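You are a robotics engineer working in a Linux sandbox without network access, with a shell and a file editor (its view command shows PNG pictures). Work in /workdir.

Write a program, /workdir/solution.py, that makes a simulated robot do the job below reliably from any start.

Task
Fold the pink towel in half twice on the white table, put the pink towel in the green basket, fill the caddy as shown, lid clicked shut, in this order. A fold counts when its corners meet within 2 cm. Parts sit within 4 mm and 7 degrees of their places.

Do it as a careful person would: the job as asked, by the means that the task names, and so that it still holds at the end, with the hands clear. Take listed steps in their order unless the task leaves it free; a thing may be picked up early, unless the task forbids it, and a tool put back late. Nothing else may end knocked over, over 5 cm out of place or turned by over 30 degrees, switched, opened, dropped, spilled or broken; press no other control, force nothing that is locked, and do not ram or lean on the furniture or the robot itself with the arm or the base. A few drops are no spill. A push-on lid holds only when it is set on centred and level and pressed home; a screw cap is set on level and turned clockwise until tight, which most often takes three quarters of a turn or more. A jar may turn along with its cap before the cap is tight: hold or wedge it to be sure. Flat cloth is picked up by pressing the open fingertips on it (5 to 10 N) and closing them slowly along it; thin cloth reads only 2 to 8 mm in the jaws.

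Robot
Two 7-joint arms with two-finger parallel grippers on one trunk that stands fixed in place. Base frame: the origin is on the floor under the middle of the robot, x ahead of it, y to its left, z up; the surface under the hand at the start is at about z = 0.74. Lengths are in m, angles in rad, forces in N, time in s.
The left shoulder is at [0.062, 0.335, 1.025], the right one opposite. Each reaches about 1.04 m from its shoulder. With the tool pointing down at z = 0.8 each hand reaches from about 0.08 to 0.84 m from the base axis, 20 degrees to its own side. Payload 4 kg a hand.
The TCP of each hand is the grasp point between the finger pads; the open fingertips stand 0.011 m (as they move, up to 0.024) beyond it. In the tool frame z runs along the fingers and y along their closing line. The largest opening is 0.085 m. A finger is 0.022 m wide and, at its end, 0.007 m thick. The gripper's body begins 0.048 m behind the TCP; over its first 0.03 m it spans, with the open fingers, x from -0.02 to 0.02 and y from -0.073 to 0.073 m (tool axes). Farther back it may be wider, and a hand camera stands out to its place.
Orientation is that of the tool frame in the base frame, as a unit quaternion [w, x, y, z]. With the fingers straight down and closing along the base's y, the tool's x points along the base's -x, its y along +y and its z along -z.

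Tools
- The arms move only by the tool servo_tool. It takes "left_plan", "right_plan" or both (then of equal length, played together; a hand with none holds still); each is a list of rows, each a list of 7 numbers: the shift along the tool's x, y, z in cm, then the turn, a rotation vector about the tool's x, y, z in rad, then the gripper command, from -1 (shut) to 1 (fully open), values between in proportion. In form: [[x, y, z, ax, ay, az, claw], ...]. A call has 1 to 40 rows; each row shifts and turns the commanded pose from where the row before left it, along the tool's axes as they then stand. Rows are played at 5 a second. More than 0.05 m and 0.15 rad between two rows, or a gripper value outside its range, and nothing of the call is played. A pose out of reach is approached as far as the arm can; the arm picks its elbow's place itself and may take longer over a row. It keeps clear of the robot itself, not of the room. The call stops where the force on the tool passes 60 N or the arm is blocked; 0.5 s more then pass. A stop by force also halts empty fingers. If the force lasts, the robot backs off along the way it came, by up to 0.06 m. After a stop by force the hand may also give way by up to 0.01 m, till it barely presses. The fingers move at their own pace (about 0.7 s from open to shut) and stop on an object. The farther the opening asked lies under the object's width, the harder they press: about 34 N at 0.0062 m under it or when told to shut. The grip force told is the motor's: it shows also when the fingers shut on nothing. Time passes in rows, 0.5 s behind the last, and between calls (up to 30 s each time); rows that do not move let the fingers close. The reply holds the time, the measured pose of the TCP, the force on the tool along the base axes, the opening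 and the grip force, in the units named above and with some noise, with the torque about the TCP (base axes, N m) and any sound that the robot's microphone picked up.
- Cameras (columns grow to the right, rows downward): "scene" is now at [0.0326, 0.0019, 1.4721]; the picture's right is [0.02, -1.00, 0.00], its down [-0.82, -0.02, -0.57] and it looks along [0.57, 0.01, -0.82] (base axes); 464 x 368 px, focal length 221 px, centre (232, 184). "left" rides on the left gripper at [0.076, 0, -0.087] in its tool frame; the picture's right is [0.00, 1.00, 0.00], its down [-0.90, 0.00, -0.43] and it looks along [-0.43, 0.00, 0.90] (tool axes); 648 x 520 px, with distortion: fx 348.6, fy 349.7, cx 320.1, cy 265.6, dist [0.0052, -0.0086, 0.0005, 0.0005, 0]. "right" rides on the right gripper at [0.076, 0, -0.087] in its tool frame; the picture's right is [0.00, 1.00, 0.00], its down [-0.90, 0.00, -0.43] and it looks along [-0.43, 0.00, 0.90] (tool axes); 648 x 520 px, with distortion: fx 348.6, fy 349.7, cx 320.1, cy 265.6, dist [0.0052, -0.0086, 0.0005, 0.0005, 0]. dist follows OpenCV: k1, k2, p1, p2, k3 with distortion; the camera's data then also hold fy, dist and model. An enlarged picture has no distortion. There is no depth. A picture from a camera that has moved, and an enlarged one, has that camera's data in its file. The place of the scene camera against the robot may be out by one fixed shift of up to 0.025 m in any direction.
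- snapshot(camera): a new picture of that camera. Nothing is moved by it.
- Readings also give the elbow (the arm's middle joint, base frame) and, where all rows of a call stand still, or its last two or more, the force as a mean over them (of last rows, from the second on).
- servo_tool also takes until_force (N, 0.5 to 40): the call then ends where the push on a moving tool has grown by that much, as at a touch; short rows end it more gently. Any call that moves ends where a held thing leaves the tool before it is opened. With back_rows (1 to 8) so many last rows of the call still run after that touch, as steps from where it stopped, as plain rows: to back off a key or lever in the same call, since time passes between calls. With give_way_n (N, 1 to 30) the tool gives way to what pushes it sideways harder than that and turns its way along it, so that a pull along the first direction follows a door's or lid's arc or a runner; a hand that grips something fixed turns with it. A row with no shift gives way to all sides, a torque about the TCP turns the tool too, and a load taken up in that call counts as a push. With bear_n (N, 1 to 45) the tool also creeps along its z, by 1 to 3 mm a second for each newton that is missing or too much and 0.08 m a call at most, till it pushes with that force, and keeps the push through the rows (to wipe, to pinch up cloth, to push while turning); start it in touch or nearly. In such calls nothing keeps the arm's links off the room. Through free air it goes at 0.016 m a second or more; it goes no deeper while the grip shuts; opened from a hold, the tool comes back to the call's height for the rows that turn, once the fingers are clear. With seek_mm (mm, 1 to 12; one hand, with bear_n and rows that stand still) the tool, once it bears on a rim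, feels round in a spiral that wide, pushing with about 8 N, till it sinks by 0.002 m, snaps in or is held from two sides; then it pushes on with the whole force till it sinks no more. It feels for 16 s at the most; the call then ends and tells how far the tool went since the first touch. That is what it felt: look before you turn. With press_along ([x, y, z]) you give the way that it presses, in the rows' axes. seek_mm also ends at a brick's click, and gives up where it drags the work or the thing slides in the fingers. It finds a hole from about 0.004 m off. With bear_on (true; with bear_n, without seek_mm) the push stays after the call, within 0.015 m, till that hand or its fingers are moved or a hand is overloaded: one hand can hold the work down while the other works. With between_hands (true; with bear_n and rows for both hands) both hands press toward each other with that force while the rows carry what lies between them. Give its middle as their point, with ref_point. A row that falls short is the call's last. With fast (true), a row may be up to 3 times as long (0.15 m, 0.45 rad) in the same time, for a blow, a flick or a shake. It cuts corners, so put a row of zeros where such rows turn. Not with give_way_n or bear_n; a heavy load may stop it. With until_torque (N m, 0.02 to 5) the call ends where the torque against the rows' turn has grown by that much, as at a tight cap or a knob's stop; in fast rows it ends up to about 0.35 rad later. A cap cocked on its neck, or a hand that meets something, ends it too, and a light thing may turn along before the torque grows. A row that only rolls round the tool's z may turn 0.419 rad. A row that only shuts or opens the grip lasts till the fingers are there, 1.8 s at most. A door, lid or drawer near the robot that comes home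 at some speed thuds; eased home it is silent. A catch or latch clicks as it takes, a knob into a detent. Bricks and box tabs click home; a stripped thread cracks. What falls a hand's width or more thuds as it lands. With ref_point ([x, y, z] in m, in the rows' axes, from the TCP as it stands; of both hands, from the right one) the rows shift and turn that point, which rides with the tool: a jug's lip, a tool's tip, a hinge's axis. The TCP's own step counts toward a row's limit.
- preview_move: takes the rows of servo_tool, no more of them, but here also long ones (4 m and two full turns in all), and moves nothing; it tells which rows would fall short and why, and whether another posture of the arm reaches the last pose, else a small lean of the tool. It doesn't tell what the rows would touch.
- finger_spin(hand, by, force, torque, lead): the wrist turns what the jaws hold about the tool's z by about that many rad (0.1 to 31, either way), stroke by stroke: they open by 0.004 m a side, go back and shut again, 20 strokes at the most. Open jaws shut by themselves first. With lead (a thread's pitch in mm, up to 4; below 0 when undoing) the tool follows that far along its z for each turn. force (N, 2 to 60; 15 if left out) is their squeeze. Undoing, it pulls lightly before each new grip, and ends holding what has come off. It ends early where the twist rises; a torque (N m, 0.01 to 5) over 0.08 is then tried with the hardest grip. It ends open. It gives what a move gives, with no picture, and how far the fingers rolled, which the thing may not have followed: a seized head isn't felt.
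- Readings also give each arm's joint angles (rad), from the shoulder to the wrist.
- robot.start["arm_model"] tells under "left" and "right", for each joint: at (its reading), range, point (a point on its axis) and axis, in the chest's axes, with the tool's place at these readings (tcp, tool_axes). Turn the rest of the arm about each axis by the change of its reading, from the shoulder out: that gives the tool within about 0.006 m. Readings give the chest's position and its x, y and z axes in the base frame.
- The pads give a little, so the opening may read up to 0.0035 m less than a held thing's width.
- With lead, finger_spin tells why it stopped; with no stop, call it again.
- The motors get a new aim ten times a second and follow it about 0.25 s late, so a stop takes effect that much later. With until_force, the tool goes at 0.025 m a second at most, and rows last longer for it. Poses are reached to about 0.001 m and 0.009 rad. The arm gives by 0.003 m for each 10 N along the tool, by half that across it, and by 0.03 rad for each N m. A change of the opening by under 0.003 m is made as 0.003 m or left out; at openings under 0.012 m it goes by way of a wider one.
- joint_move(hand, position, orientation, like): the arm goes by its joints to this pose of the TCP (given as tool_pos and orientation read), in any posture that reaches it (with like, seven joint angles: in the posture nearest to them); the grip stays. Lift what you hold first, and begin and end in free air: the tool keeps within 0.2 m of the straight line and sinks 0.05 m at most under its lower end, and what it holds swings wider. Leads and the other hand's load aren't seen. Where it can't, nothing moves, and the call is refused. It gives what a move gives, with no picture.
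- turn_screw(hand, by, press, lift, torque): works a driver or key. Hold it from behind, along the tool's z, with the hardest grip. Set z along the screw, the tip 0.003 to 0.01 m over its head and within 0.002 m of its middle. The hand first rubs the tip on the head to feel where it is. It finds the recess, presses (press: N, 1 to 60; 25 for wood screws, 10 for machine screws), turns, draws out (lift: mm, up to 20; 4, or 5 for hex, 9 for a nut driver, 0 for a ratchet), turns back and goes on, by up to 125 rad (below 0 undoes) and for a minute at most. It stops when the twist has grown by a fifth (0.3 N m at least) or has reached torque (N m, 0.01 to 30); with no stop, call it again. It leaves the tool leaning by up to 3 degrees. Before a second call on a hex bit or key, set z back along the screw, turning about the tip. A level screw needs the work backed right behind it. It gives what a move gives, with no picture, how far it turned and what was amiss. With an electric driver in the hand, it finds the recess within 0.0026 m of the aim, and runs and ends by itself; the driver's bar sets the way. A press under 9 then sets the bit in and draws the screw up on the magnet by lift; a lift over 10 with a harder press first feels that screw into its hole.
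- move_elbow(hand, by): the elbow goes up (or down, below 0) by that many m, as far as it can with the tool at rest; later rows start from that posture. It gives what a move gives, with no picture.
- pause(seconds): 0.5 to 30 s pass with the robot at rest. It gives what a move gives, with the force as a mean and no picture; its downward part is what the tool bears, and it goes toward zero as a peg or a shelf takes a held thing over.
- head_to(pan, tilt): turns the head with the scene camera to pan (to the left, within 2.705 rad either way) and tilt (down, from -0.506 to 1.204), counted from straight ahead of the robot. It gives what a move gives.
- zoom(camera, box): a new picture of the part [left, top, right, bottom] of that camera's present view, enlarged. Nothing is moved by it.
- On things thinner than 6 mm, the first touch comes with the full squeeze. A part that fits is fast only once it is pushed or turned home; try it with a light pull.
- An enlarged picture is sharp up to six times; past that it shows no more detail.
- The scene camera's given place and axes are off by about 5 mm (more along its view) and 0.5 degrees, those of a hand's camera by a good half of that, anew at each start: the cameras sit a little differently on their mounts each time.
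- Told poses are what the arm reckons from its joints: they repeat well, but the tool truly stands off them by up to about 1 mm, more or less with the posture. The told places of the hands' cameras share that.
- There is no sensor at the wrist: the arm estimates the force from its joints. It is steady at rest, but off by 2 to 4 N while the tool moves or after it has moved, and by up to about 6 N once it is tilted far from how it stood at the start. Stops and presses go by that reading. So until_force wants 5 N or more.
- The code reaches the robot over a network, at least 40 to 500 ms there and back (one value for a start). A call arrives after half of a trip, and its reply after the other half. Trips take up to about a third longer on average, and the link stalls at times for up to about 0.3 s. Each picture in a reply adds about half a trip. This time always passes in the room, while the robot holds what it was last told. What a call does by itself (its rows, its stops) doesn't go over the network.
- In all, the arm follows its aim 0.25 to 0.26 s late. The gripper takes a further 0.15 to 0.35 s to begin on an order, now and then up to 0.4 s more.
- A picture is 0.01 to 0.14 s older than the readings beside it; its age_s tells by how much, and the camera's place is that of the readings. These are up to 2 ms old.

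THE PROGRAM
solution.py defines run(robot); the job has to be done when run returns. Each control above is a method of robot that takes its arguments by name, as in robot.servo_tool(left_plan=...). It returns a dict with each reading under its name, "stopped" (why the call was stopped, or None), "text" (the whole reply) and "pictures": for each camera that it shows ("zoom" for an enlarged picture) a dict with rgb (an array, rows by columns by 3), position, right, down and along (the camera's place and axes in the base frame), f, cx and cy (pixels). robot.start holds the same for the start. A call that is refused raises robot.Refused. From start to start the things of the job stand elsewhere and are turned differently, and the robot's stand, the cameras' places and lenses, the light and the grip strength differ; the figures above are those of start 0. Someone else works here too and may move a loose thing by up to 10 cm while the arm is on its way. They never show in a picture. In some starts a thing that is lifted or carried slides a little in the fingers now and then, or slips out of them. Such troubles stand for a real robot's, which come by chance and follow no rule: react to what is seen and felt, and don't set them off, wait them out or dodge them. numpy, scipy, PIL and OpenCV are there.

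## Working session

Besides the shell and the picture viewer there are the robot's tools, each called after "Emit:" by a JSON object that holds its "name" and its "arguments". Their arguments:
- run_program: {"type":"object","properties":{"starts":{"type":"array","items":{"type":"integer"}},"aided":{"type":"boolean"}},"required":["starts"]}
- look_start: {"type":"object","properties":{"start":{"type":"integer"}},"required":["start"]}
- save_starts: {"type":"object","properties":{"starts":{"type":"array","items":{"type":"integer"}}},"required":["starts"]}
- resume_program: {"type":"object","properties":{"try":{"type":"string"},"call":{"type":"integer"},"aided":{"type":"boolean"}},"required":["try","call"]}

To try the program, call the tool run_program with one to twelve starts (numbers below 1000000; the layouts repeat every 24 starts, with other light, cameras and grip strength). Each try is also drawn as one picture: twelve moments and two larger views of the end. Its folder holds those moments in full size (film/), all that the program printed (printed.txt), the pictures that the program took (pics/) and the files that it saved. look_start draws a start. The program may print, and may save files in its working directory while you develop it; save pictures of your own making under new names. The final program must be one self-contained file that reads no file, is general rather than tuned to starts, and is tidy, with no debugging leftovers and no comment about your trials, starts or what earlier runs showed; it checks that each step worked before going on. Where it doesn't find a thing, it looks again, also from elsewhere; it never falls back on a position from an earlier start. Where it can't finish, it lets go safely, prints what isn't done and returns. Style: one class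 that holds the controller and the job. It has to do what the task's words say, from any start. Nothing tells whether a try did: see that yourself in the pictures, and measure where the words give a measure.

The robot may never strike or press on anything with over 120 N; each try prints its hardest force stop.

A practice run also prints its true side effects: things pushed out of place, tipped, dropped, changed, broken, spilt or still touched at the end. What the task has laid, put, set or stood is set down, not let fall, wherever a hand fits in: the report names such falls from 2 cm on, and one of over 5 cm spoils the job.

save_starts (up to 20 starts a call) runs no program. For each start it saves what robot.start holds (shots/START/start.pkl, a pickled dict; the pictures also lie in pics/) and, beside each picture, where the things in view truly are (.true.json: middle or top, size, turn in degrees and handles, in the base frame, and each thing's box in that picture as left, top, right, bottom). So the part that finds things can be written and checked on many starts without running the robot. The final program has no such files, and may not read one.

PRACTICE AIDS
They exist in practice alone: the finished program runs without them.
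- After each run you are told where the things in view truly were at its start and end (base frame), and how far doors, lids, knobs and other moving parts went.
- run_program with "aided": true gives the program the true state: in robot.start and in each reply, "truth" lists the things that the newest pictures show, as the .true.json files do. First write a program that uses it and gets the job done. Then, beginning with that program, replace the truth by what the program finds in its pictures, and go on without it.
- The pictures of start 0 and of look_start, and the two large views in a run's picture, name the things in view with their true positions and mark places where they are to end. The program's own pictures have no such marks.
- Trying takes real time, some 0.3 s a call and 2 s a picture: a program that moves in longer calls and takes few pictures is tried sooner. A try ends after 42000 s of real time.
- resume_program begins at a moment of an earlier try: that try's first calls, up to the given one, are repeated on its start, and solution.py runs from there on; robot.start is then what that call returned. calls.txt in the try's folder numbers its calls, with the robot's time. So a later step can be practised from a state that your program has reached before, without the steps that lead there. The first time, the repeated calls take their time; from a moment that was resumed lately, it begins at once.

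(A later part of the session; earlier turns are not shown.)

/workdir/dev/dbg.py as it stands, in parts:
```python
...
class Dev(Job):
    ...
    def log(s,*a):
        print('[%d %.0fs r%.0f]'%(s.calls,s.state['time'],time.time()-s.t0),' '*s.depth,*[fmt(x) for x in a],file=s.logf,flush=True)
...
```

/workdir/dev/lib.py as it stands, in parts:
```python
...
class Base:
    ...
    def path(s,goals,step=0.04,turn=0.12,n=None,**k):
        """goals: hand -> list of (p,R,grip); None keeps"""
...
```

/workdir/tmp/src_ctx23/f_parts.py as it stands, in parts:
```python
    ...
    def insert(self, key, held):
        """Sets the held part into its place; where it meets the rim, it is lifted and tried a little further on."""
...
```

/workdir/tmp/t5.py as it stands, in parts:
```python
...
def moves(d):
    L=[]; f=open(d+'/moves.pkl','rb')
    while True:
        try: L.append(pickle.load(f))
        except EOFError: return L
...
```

```bash
cd /workdir && cat tmp/sn.py; python3 tmp/sn.py 078 079 073 074 2>&1 | cut -c1-230
```

```text
import re,glob,sys,numpy as np,math
np.set_printoptions(precision=0,suppress=True,linewidth=200)
V=lambda s:np.array([float(x) for x in s.split()])
def vs(l): return [V(x) for x in re.findall(r'\[([-\d. e]+)\]',l.split(']',1)[1])]
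rows1=[];rows2=[]
for f in sorted(sum((glob.glob('runs/%s_*/log.txt'%r) for r in sys.argv[1:]),[])):
    T=None; stage=0; flat=None; rect=None; par=''
    for l in open(f):
        if 'TOWEL' in l: T=np.array(vs(l)[:4])
        if ' rectangle ([' in l: rect=np.array(vs(l)[:4])
        if '## flat' in l: flat=np.array(vs(l)); stage=1; ids=[int(np.argmin(np.linalg.norm(T-c,axis=1))) for c in flat]
        if '## parity' in l: par=l.split()[-1]
        if 'hang_anew' in l: stage=0
        if 'gather' in l and stage in (1,2):
            p=vs(l); gaps=V(re.search(r'gather \((.*?)\)',l)[1])*1000
            if len(p)==2: pin=np.array(p); R=rect
        if '## fold1' in l and stage==1:
            A,D,C,B=flat[:,:2]; e=(D-C)/np.linalg.norm(D-C); n=np.array([e[1],-e[0]]); g=vs(l)
            off=[1000*((q[:2]-C)@n+0.168) for q in pin]; ro=[1000*(q[:2]-R.mean(0))@n for q in pin]
            print('F1',f[5:-8].ljust(12),'par',par,'off L %5.1f R %5.1f'%tuple(off),'(from rect %4.1f %4.1f)'%tuple(ro),'-> %3d %3d'%(g[0][1],g[1][1]),'g %3d %3d'%(g[0][0],g[1][0]),'gaps',gaps,'z',(pin[:,2]-.74)*1000,'len %.0f %.0f w %.0f %.0f'%tuple(1000*math.dist(*x) for x in ((A,D),(B,C),(C,D),(A,B))))
            stage=2; half=T[ids]
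        if '## fold2' in l and stage==2:
            A,D,C,B=half[:,:2]; e=(R[2]-R[1])/np.linalg.norm(R[2]-R[1]); v=vs(l)
            oo=[1000*(q[:2]-(C+D)/2)@e for q in pin]; oi=[1000*(q[:2]-(A+B)/2)@e for q in pin]; ro=[1000*(q[:2]-R.mean(0))@e for q in pin]
            rows2.append('F2 %s outer L %5.1f R %5.1f inner L %5.1f R %5.1f (rect %4.1f %4.1f) -> C-D %s B-A %s  A-D %s B-C %s gaps %s'%(f[5:-8].ljust(12),*oo,*oi,*ro,v[4][:2],v[3][:2],v[1][:2],v[2][:2],gaps)); stage=0
print('\n'.join(rows2))
F1 073_start0   par 0 off L   2.5 R   1.3 (from rect  3.5  2.3) ->  -8  -4 g  -1  -3 gaps [4. 4.] z [3. 2.] len 324 337 w 259 246
F1 073_start13  par 2 off L  54.9 R  17.3 (from rect 21.9 -15.7) ->  -6  -6 g  -3  -5 gaps [6. 4.] z [3. 3.] len 272 336 w 245 246
F1 073_start13  par 0 off L   3.8 R   4.3 (from rect  2.6  3.1) ->   9  15 g -12 -14 gaps [6. 4.] z [3. 3.] len 315 336 w 258 235
F1 073_start17  par 2 off L   6.5 R   7.4 (from rect  3.5  4.4) ->  -8   2 g  -6  -8 gaps [4. 6.] z [4. 4.] len 334 335 w 258 248
F1 073_start18  par 0 off L   4.9 R   4.1 (from rect  3.0  2.2) ->  -6  -7 g  -5  -4 gaps [4. 6.] z [3. 4.] len 328 338 w 258 247
F1 073_start22  par 2 off L   1.7 R   4.6 (from rect  1.6  4.5) ->  -3  -3 g  -4  -4 gaps [4. 4.] z [4. 3.] len 331 337 w 260 250
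F1 078_start12  par 2 off L  13.9 R   9.9 (from rect 10.8  6.8) ->  33  19 g  -1  -1 gaps [6. 4.] z [7. 8.] len 328 336 w 257 244
F1 078_start16  par 2 off L  11.6 R   6.0 (from rect  9.3  3.7) ->  37   0 g  17  17 gaps [6. 4.] z [8. 6.] len 329 337 w 259 247
F1 078_start19  par 2 off L  13.5 R  11.6 (from rect  9.5  7.5) ->  25  30 g  -8 -10 gaps [4. 5.] z [7. 7.] len 326 337 w 259 245
F1 078_start19  par 1 off L  12.7 R   9.7 (from rect  8.6  5.6) ->  20  19 g   3   3 gaps [7. 5.] z [6. 8.] len 329 334 w 256 242
F1 078_start2   par 2 off L  13.8 R   8.6 (from rect 11.6  6.3) ->  30  25 g  -4  -7 gaps [4. 4.] z [5. 7.] len 328 337 w 259 250
F1 078_start23  par 2 off L  14.9 R  13.4 (from rect 10.5  9.1) ->  28  31 g -11 -14 gaps [4. 5.] z [5. 9.] len 331 335 w 257 244
F1 078_start3   par 0 off L   9.2 R   5.5 (from rect  8.2  4.4) -> -10  13 g -18 -23 gaps [5. 4.] z [3. 7.] len 321 335 w 256 182
F1 078_start4   par 2 off L  14.7 R   8.6 (from rect 11.3  5.1) ->  31   8 g  -2  -2 gaps [4. 6.] z [7. 7.] len 322 336 w 258 244
F1 078_start5   par 2 off L  12.0 R   5.9 (from rect 12.0  5.9) ->  33  -7 g  18  19 gaps [6. 4.] z [7. 8.] len 324 338 w 259 244
F1 079_start1   par 0.24 off L   2.9 R   2.5 (from rect  0.8  0.3) ->  20  -2 g   8   9 gaps [4. 4.] z [6. 7.] len 332 330 w 258 247
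F1 079_start1   par 0.62 off L   1.7 R   0.1 (from rect  1.3 -0.3) ->  -3  -6 g   0  -3 gaps [5. 6.] z [7. 7.] len 330 338 w 260 244
F1 079_start10  par 0.27 off L   1.9 R   1.2 (from rect  0.7  0.0) ->  16  -4 g   4   5 gaps [4. 6.] z [5. 7.] len 328 336 w 258 247
F1 079_start11  par 0.26 off L   1.3 R   2.0 (from rect -0.6  0.1) ->  -7  -3 g   2   2 gaps [4. 4.] z [6. 7.] len 332 332 w 258 247
F1 079_start11  par 0.64 off L   1.2 R   0.7 (from rect  0.1 -0.4) ->  -7  -7 g   0  -3 gaps [6. 6.] z [6. 7.] len 330 338 w 259 244
F1 079_start14  par 0.25 off L   1.1 R  -0.9 (from rect  1.2 -0.8) ->  -7  -1 g  -6  -6 gaps [4. 4.] z [5. 7.] len 328 337 w 259 250
F1 079_start14  par 0.86 off L   1.4 R  -1.4 (from rect  2.1 -0.7) ->  -5  -7 g  -3  -2 gaps [6. 4.] z [5. 7.] len 331 334 w 259 251
F1 079_start20  par 0.21 off L   1.5 R  -0.7 (from rect  0.7 -1.5) ->  -6  -5 g  -4  -5 gaps [7. 7.] z [6. 7.] len 331 338 w 258 248
F1 079_start20  par 0.57 off L   0.9 R   1.7 (from rect -0.3  0.4) -> -10   0 g  -4  -7 gaps [6. 4.] z [7. 7.] len 321 335 w 258 245
F1 079_start20  par 1.06 off L   1.1 R   1.5 (from rect -0.0  0.3) ->  -8  -6 g  -2  -3 gaps [7. 5.] z [7. 7.] len 330 337 w 258 245
F1 079_start6   par 0.37 off L   2.5 R  -0.9 (from rect  1.8 -1.6) ->   3  -4 g  -3   1 gaps [4. 8.] z [6. 6.] len 331 336 w 258 249
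F1 079_start6   par 0.70 off L   1.8 R   0.2 (from rect  0.7 -1.0) ->  -2  -3 g   4  -3 gaps [4. 8.] z [5. 6.] len 320 337 w 258 242
F1 079_start7   par 0.29 off L   2.0 R   2.8 (from rect -1.5 -0.7) ->   8  -5 g   0  -3 gaps [4. 4.] z [7. 6.] len 326 334 w 258 242
F1 079_start7   par 0.68 off L   1.9 R   1.8 (from rect -0.2 -0.3) ->  -7  -2 g  -3  -9 gaps [6. 4.] z [7. 7.] len 325 336 w 259 244
F1 079_start8   par 0.36 off L   2.3 R   3.3 (from rect -0.3  0.7) ->  -8  -3 g  -5  -5 gaps [6. 4.] z [7. 6.] len 331 332 w 259 252
F1 079_start8   par 0.75 off L   3.3 R   3.0 (from rect  0.4  0.2) ->  -9  -6 g  -3  -5 gaps [4. 4.] z [7. 6.] len 327 338 w 259 234
F2 073_start0   outer L  -1.2 R  -0.8 inner L  -3.9 R  -3.4 (rect  2.0  2.5) -> C-D [-4.  2.] B-A [-6. -4.]  A-D [18. 11.] B-C [16.  5.] gaps [ 9. 10.]
F2 073_start13  outer L   1.0 R   0.4 inner L  -3.9 R  -4.5 (rect  3.3  2.7) -> C-D [-9. -6.] B-A [-28. -18.]  A-D [29. 19.] B-C [10.  7.] gaps [10. 11.]
F2 073_start13  outer L   4.5 R   4.0 inner L  -7.2 R  -7.7 (rect  2.5  1.9) -> C-D [15. 16.] B-A [-4. -5.]  A-D [31. 11.] B-C [ 12. -10.] gaps [11. 12.]
F2 073_start17  outer L   4.6 R   5.2 inner L  -2.6 R  -2.0 (rect  3.4  3.9) -> C-D [3. 4.] B-A [-7. -3.]  A-D [25. 13.] B-C [15.  6.] gaps [ 9. 11.]
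F2 073_start18  outer L   2.7 R   2.2 inner L  -2.7 R  -3.2 (rect  2.4  1.9) -> C-D [ 0. -3.] B-A [-2.  1.]  A-D [16.  6.] B-C [14. 10.] gaps [9. 9.]
F2 073_start22  outer L   3.8 R   2.4 inner L  -0.5 R  -1.9 (rect  2.6  1.2) -> C-D [ 2. -2.] B-A [-5. -8.]  A-D [15. 10.] B-C [8. 4.] gaps [10. 10.]
F2 078_start12  outer L   2.9 R   0.4 inner L   3.8 R   1.3 (rect  4.4  1.9) -> C-D [-20.  -5.] B-A [12.  9.]  A-D [  4. -27.] B-C [ 36. -13.] gaps [9. 8.]
F2 078_start16  outer L -11.0 R -13.4 inner L   6.0 R   3.6 (rect  4.4  2.0) -> C-D [-37. -37.] B-A [3. 2.]  A-D [  0. -25.] B-C [40. 14.] gaps [11. 11.]
F2 078_start19  outer L   6.6 R   6.8 inner L   2.2 R   2.4 (rect  4.2  4.3) -> C-D [-29.  -4.] B-A [-1. -1.]  A-D [ -5. -33.] B-C [ 23. -30.] gaps [8. 6.]
F2 078_start19  outer L  -2.3 R  -4.1 inner L   1.9 R   0.1 (rect  3.1  1.2) -> C-D [-51. -14.] B-A [-3. -4.]  A-D [ 13. -10.] B-C [61.  0.] gaps [10.  8.]
F2 078_start2   outer L   3.6 R   4.9 inner L  -1.2 R   0.0 (rect  3.4  4.7) -> C-D [ 5. -3.] B-A [-7. -4.]  A-D [ 19. -26.] B-C [  7. -27.] gaps [9. 9.]
F2 078_start23  outer L   8.4 R   8.8 inner L   0.3 R   0.8 (rect  5.4  5.8) -> C-D [ 6. 19.] B-A [-10.   6.]  A-D [  4. -30.] B-C [-12. -43.] gaps [9. 7.]
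F2 078_start3   outer L  16.4 R  18.3 inner L  -3.8 R  -1.9 (rect  2.8  4.8) -> C-D [32. 23.] B-A [ 2. -7.]  A-D [34. 11.] B-C [  4. -19.] gaps [10.  9.]
F2 078_start4   outer L  -1.5 R  -3.8 inner L  -3.1 R  -5.4 (rect  2.8  0.5) -> C-D [-30. -20.] B-A [-33.   1.]  A-D [ 12. -29.] B-C [ 9. -8.] gaps [12.  8.]
F2 078_start5   outer L  -5.5 R  -3.9 inner L  13.5 R  15.2 (rect  5.0  6.6) -> C-D [-24. -28.] B-A [31. 16.]  A-D [-10. -27.] B-C [45. 17.] gaps [ 9. 12.]
F2 079_start1   outer L  -3.1 R  -4.0 inner L   6.0 R   5.2 (rect  4.7  3.9) -> C-D [-11. -28.] B-A [ -4. -20.]  A-D [23. 12.] B-C [30. 20.] gaps [8. 9.]
F2 079_start1   outer L  -0.7 R   0.6 inner L  -2.7 R  -1.3 (rect  3.8  5.2) -> C-D [-8. -5.] B-A [-8. -7.]  A-D [9. 7.] B-C [9. 5.] gaps [10.  9.]
F2 079_start10  outer L   2.7 R   3.9 inner L   7.9 R   9.1 (rect  5.1  6.3) -> C-D [ -4. -25.] B-A [30.  2.]  A-D [11.  0.] B-C [45. 27.] gaps [ 9. 12.]
F2 079_start11  outer L   4.0 R   2.3 inner L   5.5 R   3.8 (rect  5.7  4.1) -> C-D [ -4. -12.] B-A [32.  2.]  A-D [10. 11.] B-C [46. 25.] gaps [13. 13.]
F2 079_start11  outer L   3.5 R   4.1 inner L   1.4 R   1.9 (rect  5.3  5.8) -> C-D [-3. -7.] B-A [ 6. -7.]  A-D [11. 12.] B-C [20. 12.] gaps [12. 12.]
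F2 079_start14  outer L   2.1 R   2.6 inner L  -4.2 R  -3.6 (rect  4.8  5.3) -> C-D [-16.  -6.] B-A [-33. -25.]  A-D [30. 23.] B-C [13.  4.] gaps [10. 10.]
F2 079_start14  outer L   2.0 R   1.9 inner L  -0.8 R  -0.8 (rect  4.2  4.2) -> C-D [-5. -6.] B-A [-5. -3.]  A-D [13.  6.] B-C [13.  9.] gaps [10. 10.]
F2 079_start20  outer L   3.8 R   5.3 inner L  -1.2 R   0.3 (rect  3.8  5.3) -> C-D [-1. -1.] B-A [-1. -1.]  A-D [21. 12.] B-C [21. 12.] gaps [10. 11.]
F2 079_start20  outer L   4.0 R   4.3 inner L  -1.8 R  -1.6 (rect  4.1  4.4) -> C-D [2. 1.] B-A [-4. -8.]  A-D [26. 15.] B-C [20.  6.] gaps [10. 13.]
F2 079_start20  outer L   2.3 R   2.7 inner L  -0.9 R  -0.5 (rect  3.6  3.9) -> C-D [ 3. -1.] B-A [-3. -3.]  A-D [21.  8.] B-C [15.  6.] gaps [11. 13.]
F2 079_start6   outer L   5.0 R   5.3 inner L   4.0 R   4.3 (rect  4.9  5.2) -> C-D [10. -7.] B-A [ -2. -16.]  A-D [25. 12.] B-C [13.  3.] gaps [ 8. 13.]
F2 079_start6   outer L   5.6 R   6.5 inner L   5.9 R   6.8 (rect  5.6  6.5) -> C-D [7. 0.] B-A [29.  6.]  A-D [ 6. 10.] B-C [28. 16.] gaps [12. 13.]
F2 079_start7   outer L   2.5 R   2.8 inner L   1.2 R   1.4 (rect  4.5  4.7) -> C-D [-6. -9.] B-A [-1. -4.]  A-D [16.  7.] B-C [21. 12.] gaps [10.  8.]
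F2 079_start7   outer L   2.9 R   3.8 inner L  -3.5 R  -2.5 (rect  3.6  4.6) -> C-D [-1.  3.] B-A [-5. -2.]  A-D [22. 14.] B-C [18.  9.] gaps [10. 12.]
F2 079_start8   outer L   5.1 R   5.3 inner L  -0.2 R  -0.0 (rect  4.7  4.9) -> C-D [1. 1.] B-A [-6. -3.]  A-D [18. 10.] B-C [11.  6.] gaps [10. 13.]
F2 079_start8   outer L   4.2 R   4.9 inner L  -0.5 R   0.2 (rect  4.3  5.0) -> C-D [  7. -11.] B-A [ -3. -19.]  A-D [21. 17.] B-C [11.  9.] gaps [ 9. 13.]
```

```bash
cd /workdir && W=200 tmp/r.sh 078 | grep "==\|fold1\|fold2\|basket\|aside"; diff tmp/src_ctx22/e_towel.py src/e_towel.py | head -80; diff tmp/src_ctx22/b2_things.py src/b2_things.py
```

```text
== runs/078_start12
[107 270s r1926]  ## aside 0.07
[137 357s r2383]  ## fold1 D-A [-1 33 6] C-B [-1 19 13] AB 254
[160 438s r2831]  ## fold2 gap 0.0852 A [32 -126 -178] A-D [4 -27 -15]=27 B-C [36 -13 0]=38 B-A [12 9 -2]=15 C-D [-20 -5 -17]=21 spread 38
[290 779s r5239]  ## aside 0.06
== runs/078_start16
[107 248s r1617]  ## aside 0.06
[134 331s r1982]  ## fold1 D-A [17 37 1] C-B [17 0 10] AB 254
[156 397s r2402]  ## fold2 gap 0.0851 A [42 -115 -173] A-D [0 -25 -8]=25 B-C [40 14 0]=42 B-A [3 2 -6]=4 C-D [-37 -37 -14]=52 spread 52
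[222 540s r3408]  ## aside 0.07
== runs/078_start19
[95 262s r1823]  ## aside 0.07
[123 348s r2256]  ## fold1 D-A [-8 25 7] C-B [-10 30 7] AB 256
[163 474s r3368]  ## fold2 gap 0.0848 A [29 -132 -175] A-D [-5 -33 -8]=33 B-C [23 -30 0]=38 B-A [-1 -1 -6]=1 C-D [-29 -4 -14]=29 spread 38
[269 749s r5393]  ## aside 0.06
[299 847s r5913]  ## fold1 D-A [3 20 10] C-B [3 19 11] AB 253
[317 909s r6315]  ## fold2 gap 0.0852 A [80 -55 -174] A-D [13 -10 -8]=16 B-C [61 0 0]=61 B-A [-3 -4 -6]=5 C-D [-51 -14 -14]=53 spread 64
== runs/078_start2
[106 251s r1738]  ## aside 0.07
[135 336s r2158]  ## fold1 D-A [-4 30 6] C-B [-7 25 7] AB 253
[166 428s r2835]  ## fold2 gap 0.0853 A [44 -119 -171] A-D [19 -26 -10]=32 B-C [7 -27 0]=28 B-A [-7 -4 -8]=8 C-D [5 -3 -18]=6 spread 32
[225 532s r3494]  ## basket gap 0.0853 A [-3 42 -43] A-D [17 -30 -10]=34 B-C [20 -20 16]=28 B-A [-9 -2 -7]=9 C-D [-12 -12 -33]=17 spread 34
== runs/078_start23
[105 277s r1997]  ## aside 0.07
[133 381s r2588]  ## fold1 D-A [-11 28 4] C-B [-14 31 3] AB 254
[173 502s r3616]  ## fold2 gap 0.0852 A [28 -133 -173] A-D [4 -30 -7]=30 B-C [-12 -43 0]=45 B-A [-10 6 -6]=12 C-D [6 19 -13]=20 spread 49
[232 615s r4389]  ## basket gap 0.0852 A [-5 44 -59] A-D [20 -21 -17]=29 B-C [25 -19 7]=31 B-A [-15 8 -3]=17 C-D [-20 6 -27]=21 spread 48
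== runs/078_start3
[130 327s r2136]  ## aside 0.06
[157 415s r2574]  ## fold1 D-A [-18 -10 2] C-B [-23 13 -1] AB 250
[179 488s r3012]  ## fold2 gap 0.0853 A [40 -105 -161] A-D [34 11 -1]=36 B-C [4 -19 0]=19 B-A [2 -7 -19]=7 C-D [32 23 -20]=39 spread 39
[253 669s r4465]  ## aside 0.07
== runs/078_start4
[117 280s r1698]  ## aside 0.06
[145 362s r2114]  ## fold1 D-A [-2 31 6] C-B [-2 8 12] AB 256
[167 432s r2527]  ## fold2 gap 0.0853 A [43 -122 -179] A-D [12 -29 -9]=31 B-C [9 -8 1]=12 B-A [-33 1 1]=33 C-D [-30 -20 -9]=36 spread 43
[218 520s r3051]  ## basket gap 0.0853 A [-3 48 -71] A-D [16 -27 -12]=31 B-C [3 -15 0]=15 B-A [-34 8 0]=35 C-D [-21 -4 -12]=21 spread 44
== runs/078_start5
[180 536s r4092]  ## aside 0.06
[211 638s r4685]  ## fold1 D-A [18 33 0] C-B [19 -7 12] AB 253
[233 710s r5078]  ## fold2 gap 0.0851 A [25 -124 -169] A-D [-10 -27 -4]=29 B-C [45 17 1]=48 B-A [31 16 -9]=35 C-D [-24 -28 -14]=37 spread 48
173,174c173,175
<         """Lays out the corner opposite the one by which the towel hangs; while it hangs by none, takes its other end."""
<         for _ in range(5):
---
>         """Lays out the corner opposite the one by which the towel hangs; till one is held well, takes its other end."""
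>         for _ in range(7):
>             other_end = other_end or self.bite["left"] > CLEAN_BITE
281a283,284
>         if shape is not OPEN:
>             self.stack = SimpleNamespace(tip=middle + shape.size / 2 * [1, -1], inward=way(0.75 * math.pi))
311,314c314,316
<         bend = np.mean([math.atan2(-waypoint["left"][1][2, 2], waypoint["left"][1][0, 2]) for waypoint in path[1:3]])
<         ahead = heading(corners[2:].mean(0) - corners[:2].mean(0)) + plan.skew
<         middle = corners.mean(0) + (plan.lead + LAG_PER_LEAN * bend) * way(ahead)
<         self.facing, self.stack = {hand: 0.0 for hand in HANDS}, None
---
>         ahead = heading(corners[2:].mean(0) - corners[:2].mean(0))
>         middle = corners.mean(0) + plan.lead * way(ahead)
>         self.facing = {hand: 0.0 for hand in HANDS}
317a320
>         self.stack = None
395,396c398,402
<     def check_corners(self, near, limit):
<         """Checks that the four corners meet near a place, by how widely their tips show from several sides."""
---
>     def check_corners(self, near, stage):
>         """Checks that the four corners meet near a place, by how their tips show from several sides.
> 
>         Across the line of sight they show their distances; along it the heights of the layers add to these.
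>         """
399c405
<         hand, widths = "left" if corner.tip[1] > 0.09 else "right", []
---
>         hand, spreads = "left" if corner.tip[1] > 0.09 else "right", []
403,404c409,410
<             if len(tips) > 1:
<                 widths.append(np.ptp(tips @ across(way(side))))
---
>             if len(tips):
>                 spreads += [np.ptp(tips @ across(way(side))) - 0.001, np.ptp(tips @ way(side)) - 0.016]
406,408c412,415
<         self.spread = max(widths, default=math.inf)
<         print(f"The towel's corners lie {1000 * self.spread:.0f} mm apart.")
<         if self.spread > limit:
---
>         corner.spread = max((spread for spread in spreads if spread > LEAST_SPREAD), default=math.inf)
>         print(f"The towel's corners lie {1000 * corner.spread:.0f} mm apart." if corner.spread < math.inf
>               else "Not all of the towel's corners are to be seen.")
>         if corner.spread > next(limits[stage] for share, limits in DEMANDS.items() if self.time_used() < share):
411a419,421
>     def time_used(self):
>         return (time.monotonic() - self.began) / TOWEL_TIME
> 
416c426
<         for attempt in range(10):
---
>         for attempt in range(30):
422c432
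<                 return self.fold_twice(CORNER_PLAY)
---
>                 return self.fold_twice()
424,425c434,437
<                 print("Starting again with the towel:", setback)
<         raise RuntimeError("the towel is not folded")
---
>                 print("Setback with the towel:", setback)
>             if self.time_used() > 1:
>                 break
>         raise RuntimeError("the towel could not be folded in time")
427c439,440
<     def fold_twice(self, limit):
---
>     def fold_twice(self):
>         """Folds the open towel twice and lays it into the basket; gives how far apart its corners lie there."""
431,433c444
<         corners = self.rectangle(middle, HALVED)
<         self.stack = corner_at(corners, 2)
<         self.fold(SECOND_FOLD, corners)
---
>         self.fold(SECOND_FOLD, self.rectangle(middle, HALVED))
116c116
<     "top": {"bite": 0.04, "width": 0.036, "depth": 0.744, "force": 6, "ceiling": 0.82, "ease": 0.002,
---
>     "top": {"bite": 0.06, "width": 0.036, "depth": 0.744, "force": 6, "ceiling": 0.82, "ease": 0.002,
125a126
> CLEAN_BITE = 0.025
133,137c134,137
< # The folds. aside: how far from the middle the hands pinch; lead and skew: how far the pinch is shifted away from the
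< # robot and turned, since the halves shift on each other as they are laid down; splay: how far the hands may lean apart;
< # hanging: how far the halves hang down; leans: how the fingers point ahead on the way down; end: where in the lane the
< # crease comes to lie.
< FIRST_FOLD = SimpleNamespace(aside=0.085, grab=GRABS["one layer"], lead=0.0055, skew=-0.018, splay=0.4, hanging=0.155,
---
> # The folds. aside: how far from the middle the hands pinch; lead: how far beyond the outline's middle; splay: how far
> # the hands may lean apart; hanging: how far the halves hang down; leans: how the fingers point ahead on the way down;
> # end: where in the lane the crease comes to lie.
> FIRST_FOLD = SimpleNamespace(aside=0.085, grab=GRABS["one layer"], lead=-0.001, splay=0.4, hanging=0.155,
139c139
< SECOND_FOLD = SimpleNamespace(aside=0.06, grab=GRABS["two layers"], lead=0.001, skew=0.0, splay=0.22, hanging=0.115,
---
> SECOND_FOLD = SimpleNamespace(aside=0.06, grab=GRABS["two layers"], lead=0.0035, splay=0.22, hanging=0.115,
142d141
< LAG_PER_LEAN = 0.0045
144c143,144
< # The folded towel's open corner: the height of its middle, and the sides, from its diagonal, from which it is looked at.
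---
> # The folded towel's open corner: the height of its middle, the sides from which it is looked at (from its diagonal),
> # how far apart its tips may lie, and how far apart the thickness of the layers keeps them at the least.
147a148,153
> LEAST_SPREAD = 0.013
> 
> # The real time that the towel may take, and how far apart its corners may lie, on the table and in the basket, up to
> # each share of that time: as it runs out, a fold is kept rather than done again.
> TOWEL_TIME = 5600
> DEMANDS = {0.45: (CORNER_PLAY, CORNER_PLAY), 0.8: (CORNER_PLAY, 0.03), 0.9: (0.03, 0.035), math.inf: (math.inf,) * 2}
```

```bash
cd /workdir && cat tmp/mvs.py; grep -n "" runs/079_start1/log.txt | sed -n '/\[243 /,/\[284 /p' | cut -c1-220 | head -60
```

```text
import pickle,sys,numpy as np
def moves(d):
    out=[]
    with open(d+'/moves.pkl','rb') as f:
        while True:
            try: out.append(pickle.load(f))
            except EOFError: return out
if __name__=='__main__':
    d='runs/'+sys.argv[1]; a,b=int(sys.argv[2]),int(sys.argv[3])
    for n,name,k,_,r in moves(d):
        if a<=n<=b:
            print(n,name,{x:(len(y) if x.endswith('plan') else y if not isinstance(y,list) else np.round(y,2).tolist()) for x,y in k.items()})
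            for h in ('left','right'): print('    ',h,np.round(r[h+'_tool_pos'],3),'q',np.round(r[h+'_joint angles'],2),'elb',np.round(r[h+'_elbow'],2))
            ex=[l for l in r['text'].split('\n') if not l.startswith(('left_','right_','chest','head','time','taken','left joints allow','right joints allow','stops so far','hardest press')) and 'cx and cy' not in l]
            if ex: print('   >',' | '.join(ex)[:900])
155:[243 690s r3856]   TOWEL [0.678 -0.063 0.743] [0.426 -0.087 0.743] [0.423 -0.093 0.748] [0.678 -0.066 0.75] open 0.51 top 0.753 SPREAD 0.2568
156:[243 690s r3857]  rectangle ([0.3992 0.0782] [0.4164 -0.0959] [0.6761 -0.0702] [0.6589 0.1039]) sides [0.261 0.175 0.261 0.175]
157:[243 690s r3857]  ## fold1 D-A [0 -3 7] C-B [-3 -6 5] AB 253
158:[243 690s r3857]  ## rect seen-true [-2 -7] [-2 -4] [-7 -3] [-10 -9] sides [261 175 261 175]
159:[243 690s r3857]  fold <> A
160:[248 714s r3920]    > servo_tool stopped in row 8 (right hand): the force on the tool changed by as much as was asked; the commanded pose now l
161:[250 721s r4023]    gather (0.0097 0.0092) ([0.5358 0.0616 0.7487] [0.5485 -0.053 0.7511])
162:[250 721s r4023]   take_corners gaps (0.0097 0.0092) bite (0 0) shift [-0.0241 0.001]
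163:[251 727s r4116]   carry (0.008 0.0088) ([0.69 0.065 0.8805] [0.6899 -0.0529 0.8789])
164:[253 732s r4180]   carry (0.0076 0.0088) ([0.5206 0.0651 0.7565] [0.523 -0.0533 0.7575])
165:[261 754s r4268]   TOWEL [0.634 -0.071 0.756] [0.626 -0.078 0.748] [0.617 -0.083 0.743] [0.625 -0.078 0.761] open 0.27 top 0.773 SPREAD 0.02081
166:[265 765s r4297]   TOWEL [0.634 -0.071 0.756] [0.626 -0.078 0.748] [0.617 -0.083 0.743] [0.625 -0.078 0.761] open 0.27 top 0.773 SPREAD 0.02081
167:[265 765s r4297]  rectangle ([0.4941 0.0893] [0.4996 -0.0856] [0.6325 -0.0815] [0.6271 0.0934]) sides [0.133 0.175 0.133 0.175]
168:[265 765s r4297]  ## fold2 gap 0.0848 A [47 -108 -167] A-D [9 7 -5]=11 B-C [9 5 5]=10 B-A [-8 -7 -8]=11 C-D [-8 -5 -18]=9 spread 21
169:[265 765s r4297]  ## rect seen-true [-1 -10] [8 -3] [16 2] [7 -3] sides [133 175 133 175]
170:[269 770s r4314]   TOWEL [0.634 -0.071 0.756] [0.626 -0.078 0.748] [0.617 -0.083 0.743] [0.625 -0.078 0.761] open 0.27 top 0.773 SPREAD 0.02081
171:[275 785s r4354]   TOWEL [0.634 -0.071 0.756] [0.626 -0.078 0.748] [0.617 -0.083 0.743] [0.625 -0.078 0.761] open 0.27 top 0.773 SPREAD 0.02081
172:[276 785s r4356]   TOWEL [0.634 -0.071 0.756] [0.626 -0.078 0.748] [0.617 -0.083 0.743] [0.625 -0.078 0.761] open 0.27 top 0.773 SPREAD 0.02081
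173:[276 785s r4356]   ## glance -0.80 true width 20.6 right [0.6606 -0.1108 0.8175]
174:[278 788s r4364]   TOWEL [0.634 -0.071 0.756] [0.626 -0.078 0.748] [0.617 -0.083 0.743] [0.625 -0.078 0.761] open 0.27 top 0.773 SPREAD 0.02081
175:[279 788s r4367]   TOWEL [0.634 -0.071 0.756] [0.626 -0.078 0.748] [0.617 -0.083 0.743] [0.625 -0.078 0.761] open 0.27 top 0.773 SPREAD 0.02081
176:[279 788s r4367]   ## glance -1.15 true width 20.4 right [0.6457 -0.1206 0.8187]
177:[281 792s r4375]   TOWEL [0.634 -0.071 0.756] [0.626 -0.078 0.748] [0.617 -0.083 0.743] [0.625 -0.078 0.761] open 0.27 top 0.773 SPREAD 0.02081
178:[282 792s r4377]   TOWEL [0.634 -0.071 0.756] [0.626 -0.078 0.748] [0.617 -0.083 0.743] [0.625 -0.078 0.761] open 0.27 top 0.773 SPREAD 0.02081
179:[282 792s r4377]   ## glance -1.50 true width 17.8 right [0.6299 -0.1245 0.818]
180:[284 800s r4396]  check_corners <tip=[0.6321 -0.0824] inward=[-0.6967 0.7173]>
```

```bash
cd /workdir && cat > tmp/sg.py <<'EOF'
import re,glob,sys,numpy as np,math
sys.path.insert(0,'tmp'); from mvs import moves
from scipy.spatial.transform import Rotation as Ro
np.set_printoptions(precision=1,suppress=True,linewidth=250)
V=lambda s:np.array([float(x) for x in s.split()])
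def vs(l): return [V(x) for x in re.findall(r'\[([-\d. e]+)\]',l.split(']',1)[1])]
def ax(r,h):
    w,x,y,z=r[h+'_orientation']; return Ro.from_quat([x,y,z,w]).as_matrix()
out=[]
for f in sorted(sum((glob.glob('runs/%s_*/log.txt'%r) for r in sys.argv[1:]),[])):
    M={m[0]:m for m in moves(f[:-8])}; stage=0
    for l in open(f):
        if not l.startswith('['): continue
        n=int(l[1:].split()[0])
        if '## fold1' in l: stage=2; ab=int(l.split()[-1]); car=[]; stop=None; g=vs(l)
        if stage==2 and 'stopped in row' in l and stop is None: stop=n
        if stage==2 and ' gather ' in l: gn=n; pin=np.array(vs(l)); gaps=V(re.search(r'gather \((.*?)\)',l)[1])*1000
        if stage==2 and ' carry ' in l: car.append((n,V(re.search(r'carry \((.*?)\)',l)[1])*1000,vs(l)))
        if '## fold2' in l and stage==2:
            v=vs(l); stage=0
            if len(car)<2: continue
            sig=v[1][0]+v[2][0]
            before=max(k for k in M if k<gn-1); r=M[before][4]; r1=M[gn-1][4]; r2=M[gn][4]; rh=M[car[0][0]][4]
            out.append((sig,'%s S %2d AB %d | AD %s BC %s BA %s| z %s F0 %4.0f %4.0f F1 %4.0f %4.0f F2 %4.0f %4.0f gap %s %s grip %.0f %.0f lean %.2f %.2f hang-lean %.2f x %.3f tiltx %.2f %.2f'%(f[5:-8].ljust(11),sig,ab,v[1][:2].astype(int),v[2][:2].astype(int),v[3][:2].astype(int),(pin[:,2]-.74)*1000,r['left_force'][2],r['right_force'][2],r1['left_force'][2],r1['right_force'][2],r2['left_force'][2],r2['right_force'][2],gaps.round(),car[0][1].round(),r2['left_gripper_force'],r2['right_gripper_force'],ax(r2,'left')[1,2],ax(r2,'right')[1,2],math.atan2(ax(rh,'left')[0,2],-ax(rh,'left')[2,2]),pin[0,0],ax(r2,'left')[0,2],ax(r2,'right')[0,2])))
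for s,l in sorted(out): print(l)
EOF
python3 tmp/sg.py 073 078 079
```

```text
078_start23 S -8 AB 254 | AD [  4 -30] BC [-12 -43] BA [-10   6]| z [4.8 4.9] F0   13    9 F1   12   10 F2   14   10 gap [9. 7.] [8. 6.] grip 43 24 lean -0.14 0.22 hang-lean 0.93 x 0.466 tiltx 0.03 -0.03
078_start19 S 18 AB 256 | AD [ -5 -33] BC [ 23 -30] BA [-1 -1]| z [6.3 7.1] F0   15   12 F1   16   12 F2   14   14 gap [8. 6.] [8. 5.] grip 43 34 lean -0.21 0.22 hang-lean 1.53 x 0.517 tiltx 0.05 -0.02
079_start1  S 18 AB 253 | AD [9 7] BC [9 5] BA [-8 -7]| z [ 8.7 11.1] F0    3    3 F1    3    5 F2    2    6 gap [10.  9.] [8. 9.] grip 34 36 lean -0.22 0.22 hang-lean 1.55 x 0.536 tiltx 0.03 -0.01
078_start4  S 21 AB 256 | AD [ 12 -29] BC [ 9 -8] BA [-33   1]| z [8.1 7.2] F0   11   10 F1   12   13 F2   13   11 gap [12.  8.] [9. 7.] grip 24 23 lean -0.22 0.22 hang-lean 1.53 x 0.547 tiltx 0.02 -0.00
073_start22 S 23 AB 257 | AD [15 10] BC [8 4] BA [-5 -8]| z [6.7 8.6] F0   10   12 F1    9   14 F2   10   17 gap [10. 10.] [9. 8.] grip 30 35 lean -0.20 0.20 hang-lean 1.54 x 0.573 tiltx 0.03 -0.02
078_start2  S 26 AB 253 | AD [ 19 -26] BC [  7 -27] BA [-7 -4]| z [5.  4.6] F0   11    7 F1   14    8 F2   13   10 gap [9. 9.] [8. 8.] grip 35 32 lean -0.22 0.22 hang-lean 1.24 x 0.492 tiltx 0.01 -0.00
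079_start14 S 26 AB 256 | AD [13  6] BC [13  9] BA [-5 -3]| z [6.8 9.4] F0   14    9 F1   15   11 F2   14   10 gap [10. 10.] [9. 9.] grip 27 27 lean -0.22 0.23 hang-lean 1.53 x 0.552 tiltx 0.02 0.00
079_start8  S 29 AB 255 | AD [18 10] BC [11  6] BA [-6 -3]| z [7.3 8. ] F0    9   12 F1    9   12 F2   11   13 gap [10. 13.] [10.  9.] grip 24 21 lean -0.22 0.22 hang-lean 1.54 x 0.590 tiltx 0.02 -0.01
073_start18 S 30 AB 254 | AD [16  6] BC [14 10] BA [-2  1]| z [ 7.  10.3] F0   12    8 F1   13    7 F2   14    8 gap [9. 9.] [8. 8.] grip 38 38 lean -0.20 0.30 hang-lean 1.54 x 0.558 tiltx 0.04 -0.03
079_start11 S 31 AB 254 | AD [11 12] BC [20 12] BA [ 6 -7]| z [8.  7.6] F0   11   11 F1   11   12 F2   12   15 gap [12. 12.] [9. 8.] grip 25 26 lean -0.23 0.22 hang-lean 1.54 x 0.528 tiltx 0.03 -0.01
079_start8  S 32 AB 252 | AD [21 17] BC [11  9] BA [ -3 -19]| z [7.5 8. ] F0    9    9 F1    9   11 F2    8   11 gap [ 9. 13.] [8. 8.] grip 25 22 lean -0.22 0.22 hang-lean 1.54 x 0.590 tiltx 0.03 -0.01
073_start0  S 34 AB 254 | AD [18 11] BC [16  5] BA [-6 -4]| z [7.3 7.7] F0   12   10 F1   12   11 F2   13   11 gap [ 9. 10.] [8. 8.] grip 34 30 lean -0.20 0.20 hang-lean 1.53 x 0.515 tiltx 0.03 -0.01
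079_start6  S 34 AB 250 | AD [ 6 10] BC [28 16] BA [29  6]| z [7.3 8. ] F0    8   11 F1   10   12 F2   15   11 gap [12. 13.] [9. 9.] grip 21 20 lean -0.22 0.22 hang-lean 1.54 x 0.574 tiltx 0.03 -0.00
078_start5  S 35 AB 253 | AD [-10 -27] BC [45 17] BA [31 16]| z [7.1 8. ] F0   14    9 F1   16   12 F2   14   12 gap [ 9. 12.] [ 8. 10.] grip 28 32 lean -0.22 0.23 hang-lean 1.12 x 0.470 tiltx 0.03 0.00
079_start20 S 36 AB 253 | AD [21  8] BC [15  6] BA [-3 -3]| z [6.7 8. ] F0   13   12 F1   15   10 F2   14   12 gap [11. 13.] [9. 9.] grip 26 25 lean -0.22 0.22 hang-lean 1.54 x 0.524 tiltx 0.03 -0.02
079_start7  S 37 AB 252 | AD [16  7] BC [21 12] BA [-1 -4]| z [7.2 7.4] F0   13   12 F1   12   15 F2   13   15 gap [10.  8.] [8. 8.] grip 30 31 lean -0.22 0.22 hang-lean 1.54 x 0.484 tiltx 0.03 -0.02
078_start3  S 38 AB 250 | AD [34 11] BC [  4 -19] BA [ 2 -7]| z [6.5 7.9] F0   10    8 F1   11    9 F2   12    9 gap [10.  9.] [9. 8.] grip 33 35 lean -0.12 0.22 hang-lean 1.54 x 0.586 tiltx 0.02 -0.01
079_start6  S 38 AB 256 | AD [25 12] BC [13  3] BA [ -2 -16]| z [6.6 7.8] F0   10   10 F1   13   12 F2   13   11 gap [ 8. 13.] [8. 8.] grip 21 21 lean -0.22 0.23 hang-lean 1.53 x 0.574 tiltx 0.03 -0.01
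073_start13 S 39 AB 254 | AD [29 19] BC [10  7] BA [-28 -18]| z [6.6 8.3] F0   12   10 F1   14   12 F2   14   13 gap [10. 11.] [9. 8.] grip 26 23 lean -0.20 0.20 hang-lean 1.54 x 0.549 tiltx 0.04 -0.02
073_start17 S 40 AB 253 | AD [25 13] BC [15  6] BA [-7 -3]| z [10.8  9.1] F0    6    6 F1    7    6 F2   13    4 gap [ 9. 11.] [9. 7.] grip 38 37 lean -0.20 0.20 hang-lean 1.10 x 0.450 tiltx 0.01 -0.01
078_start12 S 40 AB 254 | AD [  4 -27] BC [ 36 -13] BA [12  9]| z [6.3 5.7] F0   11    8 F1    9   10 F2   10    9 gap [9. 8.] [8. 7.] grip 36 40 lean -0.22 0.23 hang-lean 1.54 x 0.476 tiltx 0.02 -0.02
078_start16 S 40 AB 254 | AD [  0 -25] BC [40 14] BA [3 2]| z [9.9 7.3] F0   11   10 F1   12   10 F2   13   10 gap [11. 11.] [9. 8.] grip 37 37 lean -0.22 0.22 hang-lean 1.53 x 0.594 tiltx 0.01 0.01
079_start7  S 40 AB 253 | AD [22 14] BC [18  9] BA [-5 -2]| z [7.5 8. ] F0   11   12 F1   12   14 F2   12   14 gap [10. 12.] [ 9. 10.] grip 30 29 lean -0.23 0.22 hang-lean 1.54 x 0.487 tiltx 0.02 -0.02
079_start20 S 42 AB 255 | AD [21 12] BC [21 12] BA [-1 -1]| z [7.4 7.6] F0   12   14 F1   12   12 F2   14   12 gap [10. 11.] [9. 8.] grip 26 28 lean -0.22 0.22 hang-lean 1.54 x 0.526 tiltx 0.03 -0.01
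073_start13 S 43 AB 252 | AD [31 11] BC [ 12 -10] BA [-4 -5]| z [8.  8.3] F0    6    4 F1    5    6 F2    6    4 gap [11. 12.] [ 8. 10.] grip 25 24 lean -0.20 0.20 hang-lean 1.55 x 0.551 tiltx 0.02 -0.02
079_start14 S 43 AB 256 | AD [30 23] BC [13  4] BA [-33 -25]| z [7.5 8.8] F0   13    9 F1   12   10 F2   13   13 gap [10. 10.] [9. 8.] grip 28 29 lean -0.22 0.23 hang-lean 1.54 x 0.553 tiltx 0.03 -0.00
079_start20 S 46 AB 253 | AD [26 15] BC [20  6] BA [-4 -8]| z [7.4 7.5] F0   14   11 F1   15   12 F2   15   10 gap [10. 13.] [9. 8.] grip 25 28 lean -0.23 0.23 hang-lean 1.54 x 0.527 tiltx 0.02 -0.01
079_start1  S 53 AB 253 | AD [23 12] BC [30 20] BA [ -4 -20]| z [6.8 7.7] F0   11   12 F1   11   14 F2   12   16 gap [8. 9.] [8. 7.] grip 35 34 lean -0.22 0.22 hang-lean 1.54 x 0.540 tiltx 0.02 -0.01
079_start10 S 56 AB 256 | AD [11  0] BC [45 27] BA [30  2]| z [7.3 7.4] F0   10    8 F1   11   11 F2   13    9 gap [ 9. 12.] [ 8. 10.] grip 32 35 lean -0.22 0.22 hang-lean 1.53 x 0.529 tiltx 0.03 -0.01
079_start11 S 56 AB 256 | AD [10 11] BC [46 25] BA [32  2]| z [7.3 6.9] F0   12   12 F1   13   13 F2   11   12 gap [13. 13.] [11. 11.] grip 28 27 lean -0.23 0.22 hang-lean 1.54 x 0.528 tiltx 0.03 -0.02
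078_start19 S 74 AB 253 | AD [ 13 -10] BC [61  0] BA [-3 -4]| z [8.9 8.6] F0    3    4 F1    4    3 F2    4    4 gap [10.  8.] [9. 6.] grip 36 42 lean -0.22 0.22 hang-lean 1.54 x 0.522 tiltx 0.02 -0.01
```

```bash
cd /workdir; sed -n '1,200p' runs/079_start20/log.txt | grep -n "mark_lane\|find_basket\|fold \|rectangle\|gather\|carry\|stopped in\|## fold" | cut -c1-220 | head -50; sed -n '108,132p' runs/079_start20/calls.txt | cut -c1-160; cat dev/t9.py | head -30
```

```text
8:[10 22s r53]   find_basket ([0.4597 0.3402] [0.2186 0.249] -0.02439) (0.462 0.342 0.76)
12:[14 29s r71]   mark_lane 0.2131 -0.1879 0.3505 [0.5005 0.0131]
20:[26 56s r172]     gather (0.0046) ([0.4169 -0.1056 0.7434])
22:[27 64s r232]    carry (0.0038) ([0.4305 0.2329 1.189])
35:[43 95s r453]   > servo_tool stopped in row 15 (right hand): the force on the tool changed by as much as was asked; the commanded pose now 
38:[49 109s r554]    carry (0.0038) ([0.4707 0.2636 0.93])
44:[57 124s r652]    gather (0.0046) ([0.4791 -0.0475 0.7421])
47:[59 130s r699]   carry (0.0038 0.0046) ([0.6096 0.2481 0.7896] [0.6103 -0.139 0.7857])
53:[71 161s r965]    gather (0.0056) ([0.4657 0.102 0.7416])
56:[72 168s r1028]    carry (0.0038 0.0056) ([0.6349 0.1199 0.8372] [0.6318 -0.0961 0.8349])
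59:[74 172s r1055]    carry (0.0038 0.0059) ([0.6991 0.1213 1.1] [0.6989 -0.0956 1.099])
60:[76 178s r1101]    carry (0.0038 0.0063) ([0.3545 0.126 0.7672] [0.3529 -0.0956 0.7696])
64:[87 205s r1188]  rectangle ([0.3354 0.1488] [0.3221 -0.1088] [0.6596 -0.1263] [0.673 0.1313]) sides [0.338 0.258 0.338 0.258]
68:[87 205s r1188]  fold <> A
69:[94 230s r1277]    gather (0.0073 0.0066) ([0.5018 0.0948 0.7455] [0.4925 -0.0725 0.7472])
71:[96 238s r1355]   carry (0.0038 0.0038) ([0.6855 0.0991 0.925] [0.6862 -0.0722 0.922])
72:[98 243s r1414]   carry (0.0038 0.0035) ([0.4567 0.0983 0.7558] [0.4554 -0.071 0.756])
76:[115 288s r1557]  rectangle ([0.3897 0.0925] [0.4059 -0.0818] [0.6658 -0.0576] [0.6496 0.1166]) sides [0.261 0.175 0.261 0.175]
77:[115 288s r1557]  ## fold1 D-A [-4 -6 3] C-B [-5 -5 8] AB 255
79:[115 288s r1557]  fold <> A
80:[122 316s r1666]    gather (0.0101 0.0112) ([0.5261 0.0761 0.7474] [0.5384 -0.0396 0.7476])
82:[123 321s r1730]   carry (0.0091 0.0084) ([0.6838 0.0716 0.8754] [0.6852 -0.0474 0.8739])
83:[125 326s r1791]   carry (0.0084 0.008) ([0.5165 0.0731 0.7566] [0.5162 -0.0465 0.7555])
86:[137 360s r1878]  rectangle ([0.4923 0.1018] [0.4916 -0.0732] [0.6246 -0.0737] [0.6253 0.1013]) sides [0.133 0.175 0.133 0.175]
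87:[137 360s r1878]  ## fold2 gap 0.0851 A [51 -102 -170] A-D [21 12 -4]=24 B-C [21 12 2]=24 B-A [-1 -1 -7]=1 C-D [-1 -1 -13]=1 spread 26
103:[160 404s r1984]     > servo_tool stopped in row 8 (left hand): the force on the tool changed by as much as was asked; the commanded pose now li
104:[162 408s r2028]     gather (0) ([0.5909 -0.0269 0.7574])
106:[167 417s r2078]     > servo_tool stopped in row 7 (left hand): the force on the tool changed by as much as was asked; the commanded pose now li
107:[169 423s r2144]     gather (0.0046) ([0.5879 -0.0239 0.7558])
109:[170 430s r2212]    carry (0.0038) ([0.4297 0.2312 1.189])
111:[171 435s r2251]    carry (0.0038) ([0.4703 0.2637 0.9304])
114:[173 437s r2266]   carry (0.0038) ([0.471 0.2933 0.7947])
121:[185 467s r2372]      gather (0.0063) ([0.5005 0.0073 0.7428])
124:[187 476s r2434]     carry (0.0032) ([0.4293 0.2348 1.187])
126:[189 483s r2474]    carry (0.0032) ([0.4707 0.2636 0.9303])
132:[197 499s r2585]    gather (0.0046) ([0.4674 -0.0344 0.7419])
135:[199 505s r2639]   carry (0.0032 0.0046) ([0.61 0.2476 0.7895] [0.6111 -0.1382 0.7855])
141:[210 536s r2889]    gather (0.0059) ([0.4723 0.0117 0.7421])
144:[211 543s r2968]    carry (0.0046 0.0046) ([0.633 0.1213 0.8349] [0.6353 -0.0927 0.838])
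147:[213 547s r3005]    carry (0.0046 0.0046) ([0.6996 0.1205 1.099] [0.6994 -0.0946 1.099])
148:[215 552s r3067]    carry (0.0046 0.0046) ([0.3559 0.1221 0.7692] [0.3556 -0.0993 0.7695])
152:[226 582s r3172]  rectangle ([0.3081 0.1429] [0.3146 -0.115] [0.6525 -0.1066] [0.646 0.1513]) sides [0.338 0.258 0.338 0.258]
156:[226 582s r3172]  fold <> A
157:[233 607s r3250]    gather (0.0063 0.0038) ([0.4787 0.1023 0.7468] [0.482 -0.0653 0.7468])
159:[234 612s r3315]   carry (0.0056 0.0038) ([0.6852 0.0978 0.9225] [0.6855 -0.0734 0.9229])
161:[237 621s r3397]   carry (0.0035 0.0035) ([0.456 0.0978 0.7553] [0.457 -0.0715 0.7549])
166:[255 668s r3555]  rectangle ([0.3909 0.0916] [0.4024 -0.083] [0.6629 -0.0659] [0.6514 0.1088]) sides [0.261 0.175 0.261 0.175]
167:[255 668s r3555]  ## fold1 D-A [-4 -10 2] C-B [-7 0 10] AB 253
169:[255 668s r3555]  fold <> A
170:[262 696s r3702]    gather (0.0105 0.0129) ([0.5272 0.0713 0.7474] [0.5351 -0.0447 0.7475])
108 270.9 s servo_tool
109 272.5 s servo_tool
110 278.8 s joint_move
111 279.6 s servo_tool
112 279.7 s snapshot
113 287.5 s joint_move
114 288.3 s servo_tool
115 288.4 s snapshot
116 298.3 s joint_move
117 305.1 s joint_move
118 306.7 s servo_tool
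119 307.8 s servo_tool
120 310.0 s servo_tool
121 312.6 s servo_tool
122 315.6 s servo_tool
123 321.0 s servo_tool
124 322.6 s pause
125 325.9 s servo_tool
126 328.2 s servo_tool
127 330.1 s servo_tool
128 336.5 s joint_move
129 339.8 s servo_tool
130 347.4 s joint_move
131 349.2 s servo_tool
132 350.2 s servo_tool
def run(robot):
    s=Dev(robot); state21(s)
    def job():
        s.snap(); c=K(s)
        o=np.argsort(-c[:,1]); l=sorted(o[:2],key=lambda i:c[i,2]); a=l[0]; s.ids=[a,3-a,3-(a^1),a^1]
        middle=s.in_lane(0.152); s.turn_round(middle); corners=s.rectangle(middle,HALVED); report(s,'fold1')
        s.fold(SECOND_FOLD,corners)
        try: r=s.rectangle(s.crease_place(SECOND_FOLD)+[0.05,0],QUARTERED)
        finally: pairs(s,'fold2',False)
        ahead=unit(r[2]-r[1]); left=across(ahead); yaw=heading(ahead)
        def post(hand,off,z):
            p=(r[1]-ahead*(0.011+off) if hand=='left' else r[2]+ahead*(0.011+off))+0.04*left
            return s.reaching(hand,at(p,z),yaw+math.pi*(hand=='left'),opening=0.035)
        for h in HANDS: s.swing(h,*post(h,0.03,0.85))
        s.follow({h:[post(h,0.015,0.85),post(h,0.012,0.77)] for h in HANDS})
        s.follow({h:[post(h,0.012,0.7415)] for h in HANDS},step=0.005,until_force=8)
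        s.log('tips',s.tips('left'),s.tips('right'))
        for d in (0.004,0.008,0.012,0.016):
            s.follow({h:[post(h,-d,0.7415)] for h in HANDS},step=0.003,rest=1)
            pairs(s,'in %.3f'%d); s.picture('right')
            s.follow({h:[post(h,0.008,0.7415)] for h in HANDS},step=0.004,rest=1)
            pairs(s,'out %.3f'%d)
        s.follow({h:[post(h,0.015,0.77),post(h,0.03,0.86)] for h in HANDS})
        s.park('right')
        c=s.check_corners(corner_at(r,2),0.02); pairs(s,'squared',False)
        peek(s,at(c.tip+0.008*c.inward,0.755),heading(-c.inward),0.7,0.2,0.35)
        A,D,C,B=K(s)[s.ids]
        if np.linalg.norm((A-D)[:2])>0.011:
            top=SimpleNamespace(**{**vars(GRABS['top']),'bite':0.035})
            s.facing['left']=math.pi
```

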